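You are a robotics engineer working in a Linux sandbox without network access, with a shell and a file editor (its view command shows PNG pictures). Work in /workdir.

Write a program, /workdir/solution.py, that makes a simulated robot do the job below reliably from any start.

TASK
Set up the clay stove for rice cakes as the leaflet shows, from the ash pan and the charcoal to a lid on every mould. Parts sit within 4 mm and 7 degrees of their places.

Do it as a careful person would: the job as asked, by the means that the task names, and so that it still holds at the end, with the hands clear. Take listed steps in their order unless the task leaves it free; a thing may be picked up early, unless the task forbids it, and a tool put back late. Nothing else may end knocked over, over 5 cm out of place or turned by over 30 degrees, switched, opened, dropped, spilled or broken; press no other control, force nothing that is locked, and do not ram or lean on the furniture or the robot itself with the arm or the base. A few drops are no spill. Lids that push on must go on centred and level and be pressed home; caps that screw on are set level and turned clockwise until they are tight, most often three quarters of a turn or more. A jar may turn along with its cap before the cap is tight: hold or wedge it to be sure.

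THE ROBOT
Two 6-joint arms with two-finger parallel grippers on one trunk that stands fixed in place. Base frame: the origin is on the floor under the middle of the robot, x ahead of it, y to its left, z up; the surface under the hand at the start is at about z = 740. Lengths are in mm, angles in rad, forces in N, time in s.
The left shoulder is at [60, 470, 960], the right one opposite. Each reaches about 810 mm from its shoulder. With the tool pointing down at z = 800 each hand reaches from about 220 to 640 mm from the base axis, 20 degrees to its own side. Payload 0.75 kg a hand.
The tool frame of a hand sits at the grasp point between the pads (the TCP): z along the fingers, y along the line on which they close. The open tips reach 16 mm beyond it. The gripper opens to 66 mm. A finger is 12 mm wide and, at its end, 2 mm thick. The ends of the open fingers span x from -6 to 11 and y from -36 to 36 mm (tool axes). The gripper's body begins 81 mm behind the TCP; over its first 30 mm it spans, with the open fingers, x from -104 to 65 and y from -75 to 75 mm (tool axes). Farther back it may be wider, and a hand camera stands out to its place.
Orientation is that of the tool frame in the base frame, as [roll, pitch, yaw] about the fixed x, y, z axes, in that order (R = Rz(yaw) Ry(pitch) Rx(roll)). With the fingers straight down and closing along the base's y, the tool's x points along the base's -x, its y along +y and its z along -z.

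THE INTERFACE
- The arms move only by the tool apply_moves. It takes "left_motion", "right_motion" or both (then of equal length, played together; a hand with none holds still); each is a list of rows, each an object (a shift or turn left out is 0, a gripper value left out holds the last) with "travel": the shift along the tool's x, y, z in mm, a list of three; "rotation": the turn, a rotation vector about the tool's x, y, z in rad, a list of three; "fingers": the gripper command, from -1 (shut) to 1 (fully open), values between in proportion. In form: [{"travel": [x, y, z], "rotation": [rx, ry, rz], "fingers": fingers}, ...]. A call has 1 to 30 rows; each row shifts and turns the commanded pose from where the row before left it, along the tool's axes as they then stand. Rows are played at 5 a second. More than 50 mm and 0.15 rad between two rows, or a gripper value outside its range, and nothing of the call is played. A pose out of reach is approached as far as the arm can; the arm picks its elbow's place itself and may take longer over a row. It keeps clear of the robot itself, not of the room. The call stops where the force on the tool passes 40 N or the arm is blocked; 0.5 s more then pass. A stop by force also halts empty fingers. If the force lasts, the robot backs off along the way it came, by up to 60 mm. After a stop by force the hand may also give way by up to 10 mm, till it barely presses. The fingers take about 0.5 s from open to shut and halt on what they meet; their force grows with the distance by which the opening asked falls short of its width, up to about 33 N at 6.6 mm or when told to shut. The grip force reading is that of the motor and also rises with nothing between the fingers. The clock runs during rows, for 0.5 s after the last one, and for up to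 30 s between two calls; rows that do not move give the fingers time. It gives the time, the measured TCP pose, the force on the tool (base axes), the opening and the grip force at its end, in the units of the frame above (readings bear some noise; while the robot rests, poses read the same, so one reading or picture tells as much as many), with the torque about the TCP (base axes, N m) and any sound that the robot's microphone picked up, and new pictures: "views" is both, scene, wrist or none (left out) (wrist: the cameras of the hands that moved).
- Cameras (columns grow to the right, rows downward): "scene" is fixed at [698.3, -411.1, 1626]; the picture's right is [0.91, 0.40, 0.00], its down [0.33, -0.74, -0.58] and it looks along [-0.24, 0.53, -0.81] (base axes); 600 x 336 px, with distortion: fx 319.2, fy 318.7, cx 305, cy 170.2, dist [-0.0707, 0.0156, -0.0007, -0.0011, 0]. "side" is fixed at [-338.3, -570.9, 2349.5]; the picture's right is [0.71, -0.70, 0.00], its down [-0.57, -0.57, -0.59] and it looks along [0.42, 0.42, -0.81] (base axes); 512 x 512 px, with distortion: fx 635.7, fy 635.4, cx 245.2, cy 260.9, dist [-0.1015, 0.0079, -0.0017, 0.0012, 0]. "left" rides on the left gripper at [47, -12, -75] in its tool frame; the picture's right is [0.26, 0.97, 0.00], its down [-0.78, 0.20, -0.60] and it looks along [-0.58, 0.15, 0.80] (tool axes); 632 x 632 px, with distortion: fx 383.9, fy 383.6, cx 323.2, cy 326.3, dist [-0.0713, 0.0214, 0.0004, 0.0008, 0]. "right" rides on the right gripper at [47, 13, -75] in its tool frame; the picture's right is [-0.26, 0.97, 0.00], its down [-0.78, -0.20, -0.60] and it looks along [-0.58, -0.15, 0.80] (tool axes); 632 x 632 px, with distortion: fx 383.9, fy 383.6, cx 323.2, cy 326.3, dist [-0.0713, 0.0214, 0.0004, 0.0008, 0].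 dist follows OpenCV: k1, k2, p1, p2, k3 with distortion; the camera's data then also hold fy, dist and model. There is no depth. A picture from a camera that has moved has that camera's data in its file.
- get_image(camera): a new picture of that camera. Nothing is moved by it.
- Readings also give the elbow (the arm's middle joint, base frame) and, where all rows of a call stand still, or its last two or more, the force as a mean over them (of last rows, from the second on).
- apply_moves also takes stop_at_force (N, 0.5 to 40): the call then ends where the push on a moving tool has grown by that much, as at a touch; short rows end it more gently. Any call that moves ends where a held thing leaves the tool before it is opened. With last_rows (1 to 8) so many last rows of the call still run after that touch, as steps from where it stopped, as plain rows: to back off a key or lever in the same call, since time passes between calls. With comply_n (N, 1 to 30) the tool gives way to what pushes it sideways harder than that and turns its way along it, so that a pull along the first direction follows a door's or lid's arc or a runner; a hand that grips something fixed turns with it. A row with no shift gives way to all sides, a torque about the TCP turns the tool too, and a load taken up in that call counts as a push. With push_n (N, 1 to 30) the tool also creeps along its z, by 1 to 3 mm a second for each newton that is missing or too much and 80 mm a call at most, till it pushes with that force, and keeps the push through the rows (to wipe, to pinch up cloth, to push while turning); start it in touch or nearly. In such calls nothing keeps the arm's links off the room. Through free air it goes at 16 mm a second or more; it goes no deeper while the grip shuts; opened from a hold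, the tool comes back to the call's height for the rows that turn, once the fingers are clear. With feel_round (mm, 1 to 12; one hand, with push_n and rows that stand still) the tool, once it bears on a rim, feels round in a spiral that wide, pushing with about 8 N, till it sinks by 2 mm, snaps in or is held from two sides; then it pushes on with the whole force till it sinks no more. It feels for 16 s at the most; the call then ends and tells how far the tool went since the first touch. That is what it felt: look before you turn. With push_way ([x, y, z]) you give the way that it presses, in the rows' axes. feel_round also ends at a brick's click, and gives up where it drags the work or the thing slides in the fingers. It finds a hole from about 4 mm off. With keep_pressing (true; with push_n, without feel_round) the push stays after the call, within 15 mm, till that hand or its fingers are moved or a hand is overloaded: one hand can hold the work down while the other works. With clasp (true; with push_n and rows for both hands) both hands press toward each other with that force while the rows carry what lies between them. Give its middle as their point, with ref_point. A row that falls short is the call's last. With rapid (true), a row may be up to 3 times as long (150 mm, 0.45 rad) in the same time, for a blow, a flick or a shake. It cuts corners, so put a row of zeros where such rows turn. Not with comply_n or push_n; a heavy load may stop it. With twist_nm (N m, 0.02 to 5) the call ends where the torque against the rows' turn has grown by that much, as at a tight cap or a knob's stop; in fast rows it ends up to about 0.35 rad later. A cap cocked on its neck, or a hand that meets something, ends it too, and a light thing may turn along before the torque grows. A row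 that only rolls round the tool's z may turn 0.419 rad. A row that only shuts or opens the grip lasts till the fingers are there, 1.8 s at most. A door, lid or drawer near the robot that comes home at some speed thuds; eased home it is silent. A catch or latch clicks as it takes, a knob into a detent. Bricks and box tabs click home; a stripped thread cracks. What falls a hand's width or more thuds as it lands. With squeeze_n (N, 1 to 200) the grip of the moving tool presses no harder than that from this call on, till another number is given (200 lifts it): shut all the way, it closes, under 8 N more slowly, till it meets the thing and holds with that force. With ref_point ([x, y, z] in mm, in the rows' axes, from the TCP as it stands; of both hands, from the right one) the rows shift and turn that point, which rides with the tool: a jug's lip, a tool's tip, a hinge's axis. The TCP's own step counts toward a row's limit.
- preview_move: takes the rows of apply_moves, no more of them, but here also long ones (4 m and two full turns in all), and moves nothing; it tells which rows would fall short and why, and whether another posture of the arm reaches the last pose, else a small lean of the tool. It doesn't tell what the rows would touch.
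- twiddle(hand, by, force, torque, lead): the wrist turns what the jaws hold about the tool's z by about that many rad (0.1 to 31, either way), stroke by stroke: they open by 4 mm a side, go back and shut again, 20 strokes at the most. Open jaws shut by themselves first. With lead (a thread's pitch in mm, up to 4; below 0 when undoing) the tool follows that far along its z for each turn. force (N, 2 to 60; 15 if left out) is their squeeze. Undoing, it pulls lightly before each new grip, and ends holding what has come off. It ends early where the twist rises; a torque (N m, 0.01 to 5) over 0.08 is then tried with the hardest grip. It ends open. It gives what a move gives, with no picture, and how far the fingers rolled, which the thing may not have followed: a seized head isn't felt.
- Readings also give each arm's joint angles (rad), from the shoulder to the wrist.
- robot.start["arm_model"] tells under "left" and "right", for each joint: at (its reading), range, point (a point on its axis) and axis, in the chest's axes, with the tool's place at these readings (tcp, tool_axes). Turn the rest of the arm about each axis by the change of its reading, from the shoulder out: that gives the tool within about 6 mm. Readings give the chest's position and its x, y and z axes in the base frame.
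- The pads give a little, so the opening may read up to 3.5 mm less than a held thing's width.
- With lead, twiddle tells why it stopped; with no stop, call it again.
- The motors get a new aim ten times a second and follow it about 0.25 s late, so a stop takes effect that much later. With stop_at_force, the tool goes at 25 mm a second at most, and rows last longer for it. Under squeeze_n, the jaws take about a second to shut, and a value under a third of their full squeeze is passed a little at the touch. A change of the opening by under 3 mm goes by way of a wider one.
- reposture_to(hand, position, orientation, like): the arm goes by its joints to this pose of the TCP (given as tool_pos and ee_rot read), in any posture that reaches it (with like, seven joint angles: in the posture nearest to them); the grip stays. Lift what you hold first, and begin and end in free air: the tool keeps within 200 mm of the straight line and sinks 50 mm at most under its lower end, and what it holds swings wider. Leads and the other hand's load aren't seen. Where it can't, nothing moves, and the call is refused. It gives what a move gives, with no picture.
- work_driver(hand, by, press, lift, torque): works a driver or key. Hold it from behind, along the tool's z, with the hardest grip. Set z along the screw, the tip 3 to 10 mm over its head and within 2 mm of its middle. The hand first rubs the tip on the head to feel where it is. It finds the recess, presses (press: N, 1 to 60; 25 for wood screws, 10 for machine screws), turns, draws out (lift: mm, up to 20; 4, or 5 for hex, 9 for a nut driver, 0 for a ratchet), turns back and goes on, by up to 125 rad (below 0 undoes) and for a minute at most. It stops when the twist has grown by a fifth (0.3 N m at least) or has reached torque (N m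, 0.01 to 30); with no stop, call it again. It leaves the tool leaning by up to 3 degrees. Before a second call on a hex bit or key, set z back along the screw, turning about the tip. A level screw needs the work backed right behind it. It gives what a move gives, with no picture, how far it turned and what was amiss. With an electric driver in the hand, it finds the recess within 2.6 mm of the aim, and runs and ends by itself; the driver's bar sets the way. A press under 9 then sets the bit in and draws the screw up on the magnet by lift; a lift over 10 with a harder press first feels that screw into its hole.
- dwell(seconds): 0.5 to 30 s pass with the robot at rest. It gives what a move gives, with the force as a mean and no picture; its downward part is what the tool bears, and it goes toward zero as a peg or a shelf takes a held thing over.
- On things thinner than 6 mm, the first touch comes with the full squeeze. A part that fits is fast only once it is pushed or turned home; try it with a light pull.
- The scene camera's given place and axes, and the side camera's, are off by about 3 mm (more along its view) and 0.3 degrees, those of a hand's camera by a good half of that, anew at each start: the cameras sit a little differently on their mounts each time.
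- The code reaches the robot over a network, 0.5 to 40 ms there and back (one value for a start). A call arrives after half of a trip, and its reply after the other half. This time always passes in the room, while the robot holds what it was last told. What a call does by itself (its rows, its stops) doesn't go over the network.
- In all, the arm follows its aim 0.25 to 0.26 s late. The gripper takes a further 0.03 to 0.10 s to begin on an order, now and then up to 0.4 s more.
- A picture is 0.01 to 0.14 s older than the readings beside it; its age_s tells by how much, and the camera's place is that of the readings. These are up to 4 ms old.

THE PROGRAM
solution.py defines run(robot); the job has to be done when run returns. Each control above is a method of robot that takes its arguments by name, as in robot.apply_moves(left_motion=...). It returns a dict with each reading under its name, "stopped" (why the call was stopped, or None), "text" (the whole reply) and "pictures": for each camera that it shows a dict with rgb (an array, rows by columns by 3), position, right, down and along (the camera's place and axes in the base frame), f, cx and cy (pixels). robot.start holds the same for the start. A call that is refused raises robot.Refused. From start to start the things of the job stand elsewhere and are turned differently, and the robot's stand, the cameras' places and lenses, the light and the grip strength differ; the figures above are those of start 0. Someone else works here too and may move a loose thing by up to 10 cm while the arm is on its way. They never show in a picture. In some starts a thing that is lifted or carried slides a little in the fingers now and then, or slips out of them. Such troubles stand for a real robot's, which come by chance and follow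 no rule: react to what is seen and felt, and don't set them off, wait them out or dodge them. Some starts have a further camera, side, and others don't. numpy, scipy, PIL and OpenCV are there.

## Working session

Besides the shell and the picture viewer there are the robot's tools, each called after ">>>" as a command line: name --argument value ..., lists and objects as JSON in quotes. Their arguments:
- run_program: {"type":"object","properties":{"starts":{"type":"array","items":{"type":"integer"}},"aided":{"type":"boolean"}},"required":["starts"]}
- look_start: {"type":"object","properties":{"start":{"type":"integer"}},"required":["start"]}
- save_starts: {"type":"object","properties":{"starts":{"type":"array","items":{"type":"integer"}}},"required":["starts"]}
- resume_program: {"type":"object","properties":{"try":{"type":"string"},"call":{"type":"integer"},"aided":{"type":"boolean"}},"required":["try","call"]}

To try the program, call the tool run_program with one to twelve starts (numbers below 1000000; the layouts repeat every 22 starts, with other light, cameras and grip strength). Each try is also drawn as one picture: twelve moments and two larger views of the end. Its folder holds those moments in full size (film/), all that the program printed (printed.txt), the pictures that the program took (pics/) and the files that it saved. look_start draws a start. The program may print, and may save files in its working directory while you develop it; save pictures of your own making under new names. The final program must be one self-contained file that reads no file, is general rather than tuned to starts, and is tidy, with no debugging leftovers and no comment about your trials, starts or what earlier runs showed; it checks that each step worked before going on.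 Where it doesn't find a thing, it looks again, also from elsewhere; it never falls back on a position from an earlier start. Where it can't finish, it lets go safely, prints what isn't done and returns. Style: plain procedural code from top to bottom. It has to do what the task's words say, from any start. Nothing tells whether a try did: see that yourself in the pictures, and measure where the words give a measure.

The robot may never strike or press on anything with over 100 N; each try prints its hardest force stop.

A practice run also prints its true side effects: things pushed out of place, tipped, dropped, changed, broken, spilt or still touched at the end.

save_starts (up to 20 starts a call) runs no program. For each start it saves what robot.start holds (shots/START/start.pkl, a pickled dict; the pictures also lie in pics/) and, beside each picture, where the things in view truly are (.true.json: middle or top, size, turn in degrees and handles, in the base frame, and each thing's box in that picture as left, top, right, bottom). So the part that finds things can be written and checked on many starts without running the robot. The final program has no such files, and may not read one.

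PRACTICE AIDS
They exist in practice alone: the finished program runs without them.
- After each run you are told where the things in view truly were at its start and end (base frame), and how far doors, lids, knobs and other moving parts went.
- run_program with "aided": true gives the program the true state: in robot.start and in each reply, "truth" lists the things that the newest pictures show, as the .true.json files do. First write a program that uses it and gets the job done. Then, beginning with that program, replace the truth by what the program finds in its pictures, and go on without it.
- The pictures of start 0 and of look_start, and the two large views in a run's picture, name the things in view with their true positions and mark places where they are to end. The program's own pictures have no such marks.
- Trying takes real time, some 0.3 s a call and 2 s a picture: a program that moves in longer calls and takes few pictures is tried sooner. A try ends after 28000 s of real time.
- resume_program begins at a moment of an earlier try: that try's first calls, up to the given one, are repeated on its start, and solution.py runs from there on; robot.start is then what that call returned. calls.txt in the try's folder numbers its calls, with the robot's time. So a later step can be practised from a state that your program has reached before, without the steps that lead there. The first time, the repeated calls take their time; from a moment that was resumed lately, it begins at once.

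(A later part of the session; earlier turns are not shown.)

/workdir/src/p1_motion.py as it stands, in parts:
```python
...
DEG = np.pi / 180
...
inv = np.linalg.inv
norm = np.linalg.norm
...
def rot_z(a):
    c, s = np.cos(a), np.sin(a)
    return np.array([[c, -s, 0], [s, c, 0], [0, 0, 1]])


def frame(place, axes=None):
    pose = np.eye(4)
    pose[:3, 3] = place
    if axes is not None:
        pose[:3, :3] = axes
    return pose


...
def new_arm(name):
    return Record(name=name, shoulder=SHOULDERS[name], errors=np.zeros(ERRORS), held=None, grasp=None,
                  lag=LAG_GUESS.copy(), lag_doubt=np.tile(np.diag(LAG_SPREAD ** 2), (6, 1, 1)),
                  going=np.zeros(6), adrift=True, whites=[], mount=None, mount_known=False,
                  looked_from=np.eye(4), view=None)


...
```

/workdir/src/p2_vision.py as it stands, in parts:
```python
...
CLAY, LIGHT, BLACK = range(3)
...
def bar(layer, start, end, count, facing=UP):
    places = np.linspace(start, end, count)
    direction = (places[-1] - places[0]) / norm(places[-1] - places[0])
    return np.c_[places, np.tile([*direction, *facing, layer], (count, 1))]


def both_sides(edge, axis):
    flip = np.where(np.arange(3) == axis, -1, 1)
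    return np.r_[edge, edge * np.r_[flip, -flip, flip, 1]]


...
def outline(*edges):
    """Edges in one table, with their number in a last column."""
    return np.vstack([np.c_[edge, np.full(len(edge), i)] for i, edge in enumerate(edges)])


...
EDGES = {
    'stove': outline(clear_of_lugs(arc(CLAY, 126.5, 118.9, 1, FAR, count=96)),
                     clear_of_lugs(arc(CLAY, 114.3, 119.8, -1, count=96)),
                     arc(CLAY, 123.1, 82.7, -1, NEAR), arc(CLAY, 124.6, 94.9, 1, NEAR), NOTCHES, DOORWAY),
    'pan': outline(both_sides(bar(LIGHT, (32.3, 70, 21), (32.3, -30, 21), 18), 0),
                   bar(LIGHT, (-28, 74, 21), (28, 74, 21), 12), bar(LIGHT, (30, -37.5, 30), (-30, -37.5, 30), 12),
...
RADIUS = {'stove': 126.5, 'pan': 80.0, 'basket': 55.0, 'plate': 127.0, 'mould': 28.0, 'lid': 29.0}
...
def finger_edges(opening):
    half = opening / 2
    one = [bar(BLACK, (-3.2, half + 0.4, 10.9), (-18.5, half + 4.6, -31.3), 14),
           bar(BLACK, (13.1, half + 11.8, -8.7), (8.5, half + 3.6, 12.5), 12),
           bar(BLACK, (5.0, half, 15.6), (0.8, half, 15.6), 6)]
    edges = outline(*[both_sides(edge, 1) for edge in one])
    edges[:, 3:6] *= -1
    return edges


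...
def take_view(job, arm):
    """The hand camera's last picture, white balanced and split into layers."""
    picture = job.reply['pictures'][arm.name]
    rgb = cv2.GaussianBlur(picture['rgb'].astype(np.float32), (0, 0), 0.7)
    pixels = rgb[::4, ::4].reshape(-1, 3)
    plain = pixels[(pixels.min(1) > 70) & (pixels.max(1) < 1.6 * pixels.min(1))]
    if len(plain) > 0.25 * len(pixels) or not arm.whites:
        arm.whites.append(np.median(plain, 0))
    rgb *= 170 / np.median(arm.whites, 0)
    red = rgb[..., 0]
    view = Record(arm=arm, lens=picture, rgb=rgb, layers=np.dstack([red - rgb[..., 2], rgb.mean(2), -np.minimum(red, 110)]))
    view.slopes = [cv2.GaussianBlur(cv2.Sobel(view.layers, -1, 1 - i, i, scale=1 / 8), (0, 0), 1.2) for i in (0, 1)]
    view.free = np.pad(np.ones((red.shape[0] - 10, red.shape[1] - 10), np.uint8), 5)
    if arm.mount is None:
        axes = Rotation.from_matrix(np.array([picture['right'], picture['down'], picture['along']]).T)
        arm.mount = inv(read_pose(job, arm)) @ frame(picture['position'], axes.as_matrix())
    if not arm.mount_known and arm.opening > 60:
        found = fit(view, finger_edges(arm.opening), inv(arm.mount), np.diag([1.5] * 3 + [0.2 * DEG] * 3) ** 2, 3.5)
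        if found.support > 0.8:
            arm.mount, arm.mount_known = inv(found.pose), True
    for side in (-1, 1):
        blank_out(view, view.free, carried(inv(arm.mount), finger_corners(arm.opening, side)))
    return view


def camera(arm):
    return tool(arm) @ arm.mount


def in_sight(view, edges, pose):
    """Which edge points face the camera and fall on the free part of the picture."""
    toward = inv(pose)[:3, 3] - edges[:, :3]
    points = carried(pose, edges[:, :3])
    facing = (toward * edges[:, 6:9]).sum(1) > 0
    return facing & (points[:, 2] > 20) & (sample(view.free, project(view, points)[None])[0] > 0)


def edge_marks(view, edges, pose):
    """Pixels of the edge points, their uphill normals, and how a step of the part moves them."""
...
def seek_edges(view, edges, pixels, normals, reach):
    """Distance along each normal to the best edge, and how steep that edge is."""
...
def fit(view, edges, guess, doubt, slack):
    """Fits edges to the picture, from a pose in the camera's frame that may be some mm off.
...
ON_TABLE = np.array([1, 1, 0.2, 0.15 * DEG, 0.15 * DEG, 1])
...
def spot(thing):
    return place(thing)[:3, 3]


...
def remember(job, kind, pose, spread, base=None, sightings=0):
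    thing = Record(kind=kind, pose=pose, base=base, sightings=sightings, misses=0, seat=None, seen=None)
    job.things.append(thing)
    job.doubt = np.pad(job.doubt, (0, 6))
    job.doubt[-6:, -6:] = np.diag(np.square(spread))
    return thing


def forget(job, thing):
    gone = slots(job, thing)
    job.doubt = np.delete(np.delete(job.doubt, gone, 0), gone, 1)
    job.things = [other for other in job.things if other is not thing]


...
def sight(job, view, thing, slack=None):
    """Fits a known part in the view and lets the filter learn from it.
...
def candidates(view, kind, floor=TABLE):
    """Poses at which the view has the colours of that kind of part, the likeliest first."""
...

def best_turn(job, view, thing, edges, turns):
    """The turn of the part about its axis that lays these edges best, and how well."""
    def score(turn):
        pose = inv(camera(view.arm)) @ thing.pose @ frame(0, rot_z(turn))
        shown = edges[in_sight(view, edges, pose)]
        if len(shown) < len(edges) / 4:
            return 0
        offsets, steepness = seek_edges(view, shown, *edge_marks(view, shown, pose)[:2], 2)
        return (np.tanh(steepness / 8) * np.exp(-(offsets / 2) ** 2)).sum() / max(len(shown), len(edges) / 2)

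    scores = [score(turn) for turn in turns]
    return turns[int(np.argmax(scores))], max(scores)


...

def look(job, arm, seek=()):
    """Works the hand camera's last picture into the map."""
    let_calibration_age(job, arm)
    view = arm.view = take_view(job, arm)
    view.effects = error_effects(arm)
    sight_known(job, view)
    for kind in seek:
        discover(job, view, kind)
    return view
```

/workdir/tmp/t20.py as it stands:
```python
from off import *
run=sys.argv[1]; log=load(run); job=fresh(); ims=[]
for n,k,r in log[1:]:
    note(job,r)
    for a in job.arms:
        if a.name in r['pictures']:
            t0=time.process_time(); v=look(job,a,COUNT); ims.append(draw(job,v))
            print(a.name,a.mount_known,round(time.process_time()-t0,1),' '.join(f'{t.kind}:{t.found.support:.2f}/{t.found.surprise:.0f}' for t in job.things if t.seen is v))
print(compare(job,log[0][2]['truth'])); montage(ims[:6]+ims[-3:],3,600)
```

View /workdir/tmp/m.png

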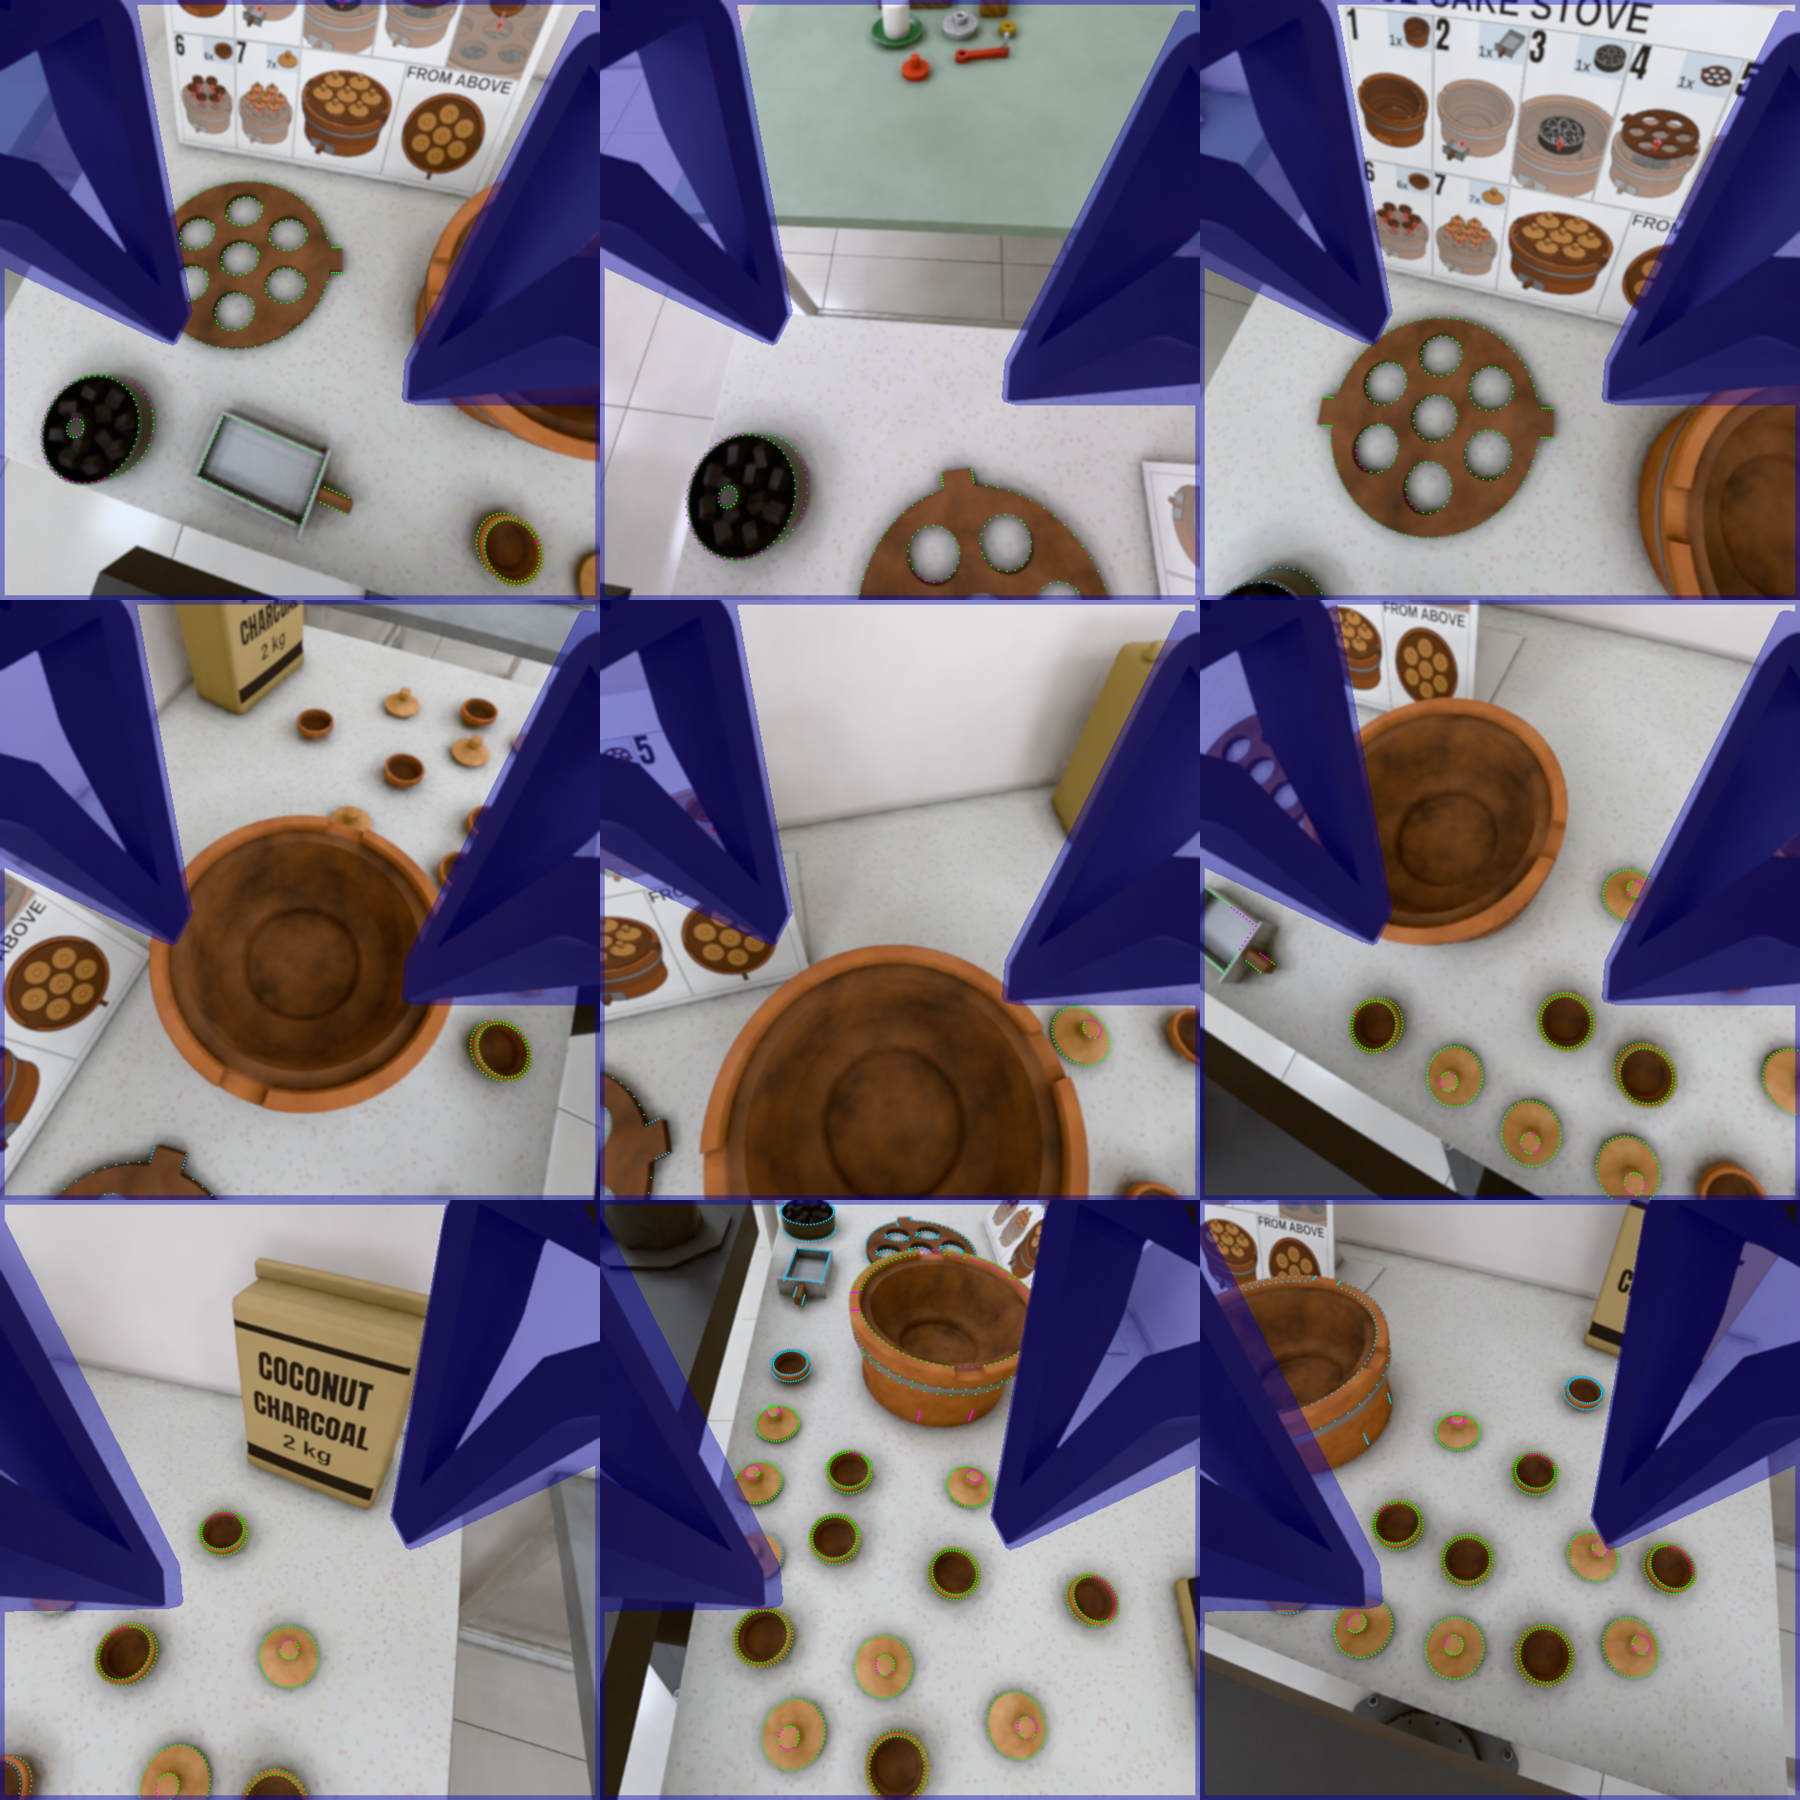

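```bash
cd /workdir; python - <<'E'
s=open('src/p2_vision.py').read()
s=s.replace('''    one = [bar(BLACK, (-3.2, half + 0.4, 10.9), (-18.5, half + 4.6, -31.3), 14),
           bar(BLACK, (13.1, half + 11.8, -8.7), (8.5, half + 3.6, 12.5), 12),
           bar(BLACK, (5.0, half, 15.6), (0.8, half, 15.6), 6)]
    edges = outline(*[both_sides(edge, 1) for edge in one])
    edges[:, 3:6] *= -1
    return edges
''','''    return outline(both_sides(bar(BLACK, (-3.2, half + 0.4, 10.9), (-18.5, half + 4.6, -31.3), 14), 1),
                   both_sides(bar(BLACK, (13.1, half + 11.8, -8.7), (8.5, half + 3.6, 12.5), 12), 1),
                   both_sides(bar(BLACK, (5.0, half, 15.6), (0.8, half, 15.6), 6), 1))
''')
s=s.replace('''    pixels = rgb[::4, ::4].reshape(-1, 3)
    plain = pixels[(pixels.min(1) > 70) & (pixels.max(1) < 1.6 * pixels.min(1))]
    if len(plain) > 0.25 * len(pixels) or not arm.whites:
        arm.whites.append(np.median(plain, 0))
    rgb *= 170 / np.median(arm.whites, 0)
''','''    pixels = rgb[:len(rgb) * 2 // 3:4, ::4].reshape(-1, 3)
    plain = pixels[(pixels.min(1) > 80) & (pixels.max(1) < 1.6 * pixels.min(1))]
    if len(plain) > 0.1 * len(pixels):
        arm.white = np.median(plain, 0)
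    rgb *= 170 / arm.white
''')
a=s.index('def best_turn'); b=s.index('def look(')
s=s[:a]+'''def match(view, edges, pose):
    """How well these edges lie on the picture's, from 0 to 1."""
    shown = edges[in_sight(view, edges, pose)]
    if len(shown) < len(edges) / 4:
        return 0
    offsets, steepness = seek_edges(view, shown, *edge_marks(view, shown, pose)[:2], 2.5)
    return (np.tanh(steepness / 8) * np.exp(-(offsets / 2.5) ** 2)).sum() / max(len(shown), len(edges) / 2)


def turned_to_fit(view, kind, pose):
    """The pose of the stove or the plate, turned so that its notches or lugs fit. None if they do not show."""
    guess, edges = inv(camera(view.arm)) @ pose, EDGES[kind]
    rims = edges[(edges[:, 10] < 2) & in_sight(view, edges, guess)]
    if len(rims) < 25:
        return None
    centred = fit(view, rims, guess, np.diag([15, 15, 15, 0.07, 0.07, 1e-3]) ** 2, 14).pose
    keys = edges[edges[:, 10] == 4] if kind == 'stove' else edges[edges[:, 10] >= 2]
    score, turn = max((match(view, keys, centred @ frame(0, rot_z(a))), a) for a in np.arange(0, 180, 0.75) * DEG)
    return pose @ frame(0, rot_z(turn)) if score > 0.3 else None


def discover(job, view, kind):
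    """Adds the parts of a kind that the view shows on the table and the map lacks."""
    for pose in candidates(view, kind):
        if any(norm(spot(other)[:2] - pose[:2, 3]) < 0.7 * max(RADIUS[other.kind], RADIUS[kind])
               for other in job.things if not other.misses):
            continue
        if kind in ('stove', 'plate'):
            pose = turned_to_fit(view, kind, pose)
        if pose is not None:
            thing = remember(job, kind, pose, ON_TABLE * [150, 150, 1, 1, 1, 0.2])
            if not sight(job, view, thing, 5 + 0.06 * RADIUS[kind]):
                forget(job, thing)


'''+s[b:]
open('src/p2_vision.py','w').write(s)
s=open('src/p1_motion.py').read()
s=s.replace("whites=[]","white=np.full(3, 170.0)")
open('src/p1_motion.py','w').write(s)
E
for r in 0 1 6 12; do python tmp/t20.py 008_start$r | cut -c1-900 | sed 's/mould/m/g;s/lid/l/g'; done
```

```text
left True 2.2 plate:0.99/1 basket:0.68/5 pan:1.00/0 m:0.98/2
left True 2.0 plate:0.95/1 basket:0.67/14
left True 2.1 plate:0.96/3
left True 2.2 m:0.99/1 stove:0.57/3
left True 2.2 stove:0.63/5 l:0.78/0
left True 2.2 m:0.99/0 stove:0.77/4 l:0.85/0 m:1.00/0 m:1.00/0 l:0.86/0 l:0.85/0 l:0.90/0 l:0.88/0
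right True 2.2 l:0.69/1 m:0.96/2 m:1.00/8 l:0.79/1 l:0.81/0
right True 2.1 
right True 2.1 l:0.88/1 m:1.00/1 l:0.85/2 m:0.84/0 m:0.92/0
right True 2.2 stove:0.85/3 l:0.71/0 m:1.00/1 m:0.95/0 l:0.81/0 l:0.96/0 l:0.84/0 l:0.72/1 m:1.00/1 m:1.00/1 l:0.82/1 l:0.85/1 m:0.80/2 m:1.00/1
right True 2.2 stove:0.72/1 l:0.79/0 m:1.00/1 m:0.92/0 l:0.85/0 l:0.91/0 l:0.86/0 m:0.84/1 m:1.00/1 l:0.87/0 m:0.85/0
plate[493 595]e[  2 -14] yaw-0.3 s3m0; basket[265 680]e[  4 -12] s2m0; pan[275 483]e[  2 -10] yaw-1.0 s1m1; m[269 256]e[ -1 -10] s3m0; stove[485 266]e[ -1 -11] yaw-0.2 s5m0; l[511  58]e[ -3 -11] s4m0; m[342 -13]e[-4 -9] s3m0; m[358  75]e[-2 -9] s3m0; l[ 395 -148]e[-4 -9] s5m0; l[255 -31]e[-3 -9] s3m0; l[258 157]e[-2 -9] s2m0; l[244  65]e[-14  87] s3m0; m[ 404 -234]e[ 126 -125] s4m0; m[ 274 -117]e[-4 -8] s3m0; l[ 524 -208]e[ -5 -10] s3m0; l[ 308 -204]e[-5 -8] s3m0; m[631 -92]e[ -4 -11] s2m0; m[475 -57]e[ -4 -10] s3m0
left True 2.4 plate:1.00/1 basket:0.74/2
left True 2.2 
left True 2.2 plate:0.93/1
left True 2.2 plate:1.00/3 stove:0.79/10
left True 2.1 plate:0.99/2
left True 2.1 plate:0.98/2 stove:0.72/5 pan:1.00/1 m:0.99/2 l:0.84/0
right True 2.1 m:0.97/0 m:1.00/1 m:1.00/0 m:0.78/0 m:1.00/0 l:0.79/0 l:0.76/1 l:0.74/0 l:0.93/1
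right True 2.1 m:0.93/2 m:0.99/1 m:0.85/2 m:1.00/0 l:0.82/1 l:0.81/0 l:0.68/2
right True 2.1 m:1.00/0 m:0.84/2 l:0.71/1 m:0.80/0 l:0.89/0 l:0.88/0
right True 2.2 plate:0.93/1 stove:0.75/1 pan:0.82/2 m:1.00/0 l:0.93/1 m:0.86/0 m:1.00/0 m:1.00/0 l:0.90/1 l:0.85/0 m:0.99/0
right True 2.3 stove:0.77/2 m:0.91/0 l:0.93/0 m:1.00/1 m:0.79/1 m:0.85/1 l:0.81/0 m:1.00/0 l:0.72/0
plate[497 363]e[ 3 -5] yaw0.3 s6m0; basket[274 505]e[ 5 -5] s1m0; stove[470  14]e[ 3 -2] yaw0.3 s4m0; pan[276 224]e[ 4 -3] yaw0.1 s2m0; m[ 344 -163]e[ 4 -2] s4m0; l[275   0]e[ 15 241] s3m0; m[ 275 -361]e[ 4 -1] s3m0; m[ 456 -285]e[ 3 -1] s4m0; m[ 629 -271]e[ 2 -2] s4m0; m[ 353 -251]e[ 13 -90] s4m0; l[ 454 -384]e[ 4 -1] s2m0; l[ 544 -458]e[3 0] s3m0; l[ 322 -510]e[ 4 -1] s2m0; l[ 264 -242]e[ 4 -1] s2m0; m[ 719 -220]e[ 3 -1] s2m0; l[ 448 -188]e[ 4 -2] s2m0; l[ 534 -181]e[ 3 -1] s2m0; m[ 247 -154]e[ 5 -2] s2m0; l[ 453 -384]e[ 3 -1] s1m0
left True 2.3 plate:0.99/0 basket:0.64/7 pan:1.00/0
left True 2.3 basket:0.67/2
left True 2.2 plate:0.96/11
left True 2.3 stove:0.65/10 l:0.90/0 l:0.81/0
left True 2.2 stove:0.65/0 l:0.88/1
left True 2.3 pan:0.81/1 stove:0.73/3 l:0.88/1 m:0.90/0 m:1.00/0 l:0.82/0 l:0.81/0 l:0.80/0
right True 2.3 l:0.76/2 m:0.95/1 m:1.00/1 m:0.93/2 l:0.78/1 l:0.91/1
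right True 2.3 m:1.00/0 l:0.74/1
right True 2.3 l:0.72/2 l:1.00/0 m:1.00/1 l:0.81/1 m:0.98/0 m:0.79/1
right True 2.3 stove:0.79/2 l:0.76/0 m:1.00/0 m:0.92/0 l:0.87/1 l:0.88/0 m:0.86/1 m:1.00/0 m:1.00/0 l:0.79/1 m:1.00/0 m:0.79/1
right True 2.3 stove:0.78/0 l:0.71/0 m:1.00/0 l:0.87/0 l:0.82/0 l:0.82/0 m:0.83/0 m:1.00/1 l:0.81/0 m:0.87/0 m:0.76/0
plate[481 594]e[ 1 -4] yaw-0.4 s2m0; basket[277 723]e[ 3 -3] s2m0; pan[263 437]e[ 3 -2] yaw-0.7 s2m0; stove[459 246]e[ 2 -3] yaw0.3 s5m0; l[470 -17]e[ 3 -2] s5m0; l[236 275]e[-120  243] s2m0; m[259  14]e[ 3 -1] s3m0; m[273 171]e[ 3 -2] s2m0; l[358 -80]e[ 3 -1] s4m0; l[359  30]e[ 3 -2] s4m0; l[576  65]e[ 2 -2] s2m0; m[ 490 -224]e[3 0] s4m0; m[ 375 -182]e[-112   42] s3m0; m[ 269 -116]e[ 4 -1] s3m0; l[ 579 -195]e[ 2 -1] s3m0; l[ 275 -256]e[ 4 -1] s3m0; m[ 477 -106]e[ 2 -1] s3m0; m[613 -23]e[ 2 -1] s3m0
left True 2.4 plate:0.97/0 basket:0.83/7 pan:1.00/4
left True 2.1 basket:0.88/2
left True 2.3 plate:0.87/7 basket:0.78/2
left True 2.4 pan:0.94/2 stove:0.67/6 m:0.84/0 l:0.90/0
left True 2.3 stove:0.60/0 m:0.96/0 m:0.86/0 m:0.88/1 l:0.83/0
left True 2.4 pan:0.93/1 stove:0.77/3 l:0.93/0 m:0.82/1 m:1.00/0 l:0.88/1 m:1.00/0 l:0.88/0 l:0.88/0 l:0.91/0 l:0.78/0
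right True 2.2 l:0.81/1 m:0.98/1 l:0.84/0
right True 2.3 l:1.00/0
right True 2.3 m:0.95/0 m:1.00/1 m:0.82/0
right True 2.3 stove:0.80/2 m:0.98/0 m:0.83/1 l:0.82/1 m:0.84/1 l:0.79/1 l:0.74/0 l:0.65/0 l:0.77/0 m:0.96/0 l:1.00/0 m:1.00/0 m:0.83/0
right True 2.3 stove:0.72/2 m:0.85/0 l:0.88/0 m:0.83/0 l:0.84/0 l:0.71/0 l:0.82/0 l:0.93/0 l:0.91/0 m:0.91/0 l:0.79/1 m:1.00/1 m:0.76/0
plate[422 596]e[-8  2] yaw0.8 s2m0; basket[328 807]e[-9  1] s3m0; pan[275 329]e[-6  4] yaw0.6 s3m0; stove[469 312]e[-7  5] yaw0.9 s5m0; m[442   3]e[-3  6] s5m0; l[571  42]e[-4  7] s3m0; m[695 247]e[-7  8] s2m0; m[429 130]e[-4  5] s4m0; l[529 123]e[-4  7] s4m0; m[253 177]e[-4  4] s2m0; l[353 125]e[-4  5] s3m0; l[346  28]e[-3  6] s3m0; l[259  35]e[-3  4] s3m0; l[278 -82]e[  16 -113] s4m0; m[ 255 -206]e[-1  5] s3m0; l[ 395 -239]e[0 6] s4m0; m[ 423 -145]e[ -22 -142] s3m0; m[600 -76]e[-2  7] s3m0
```

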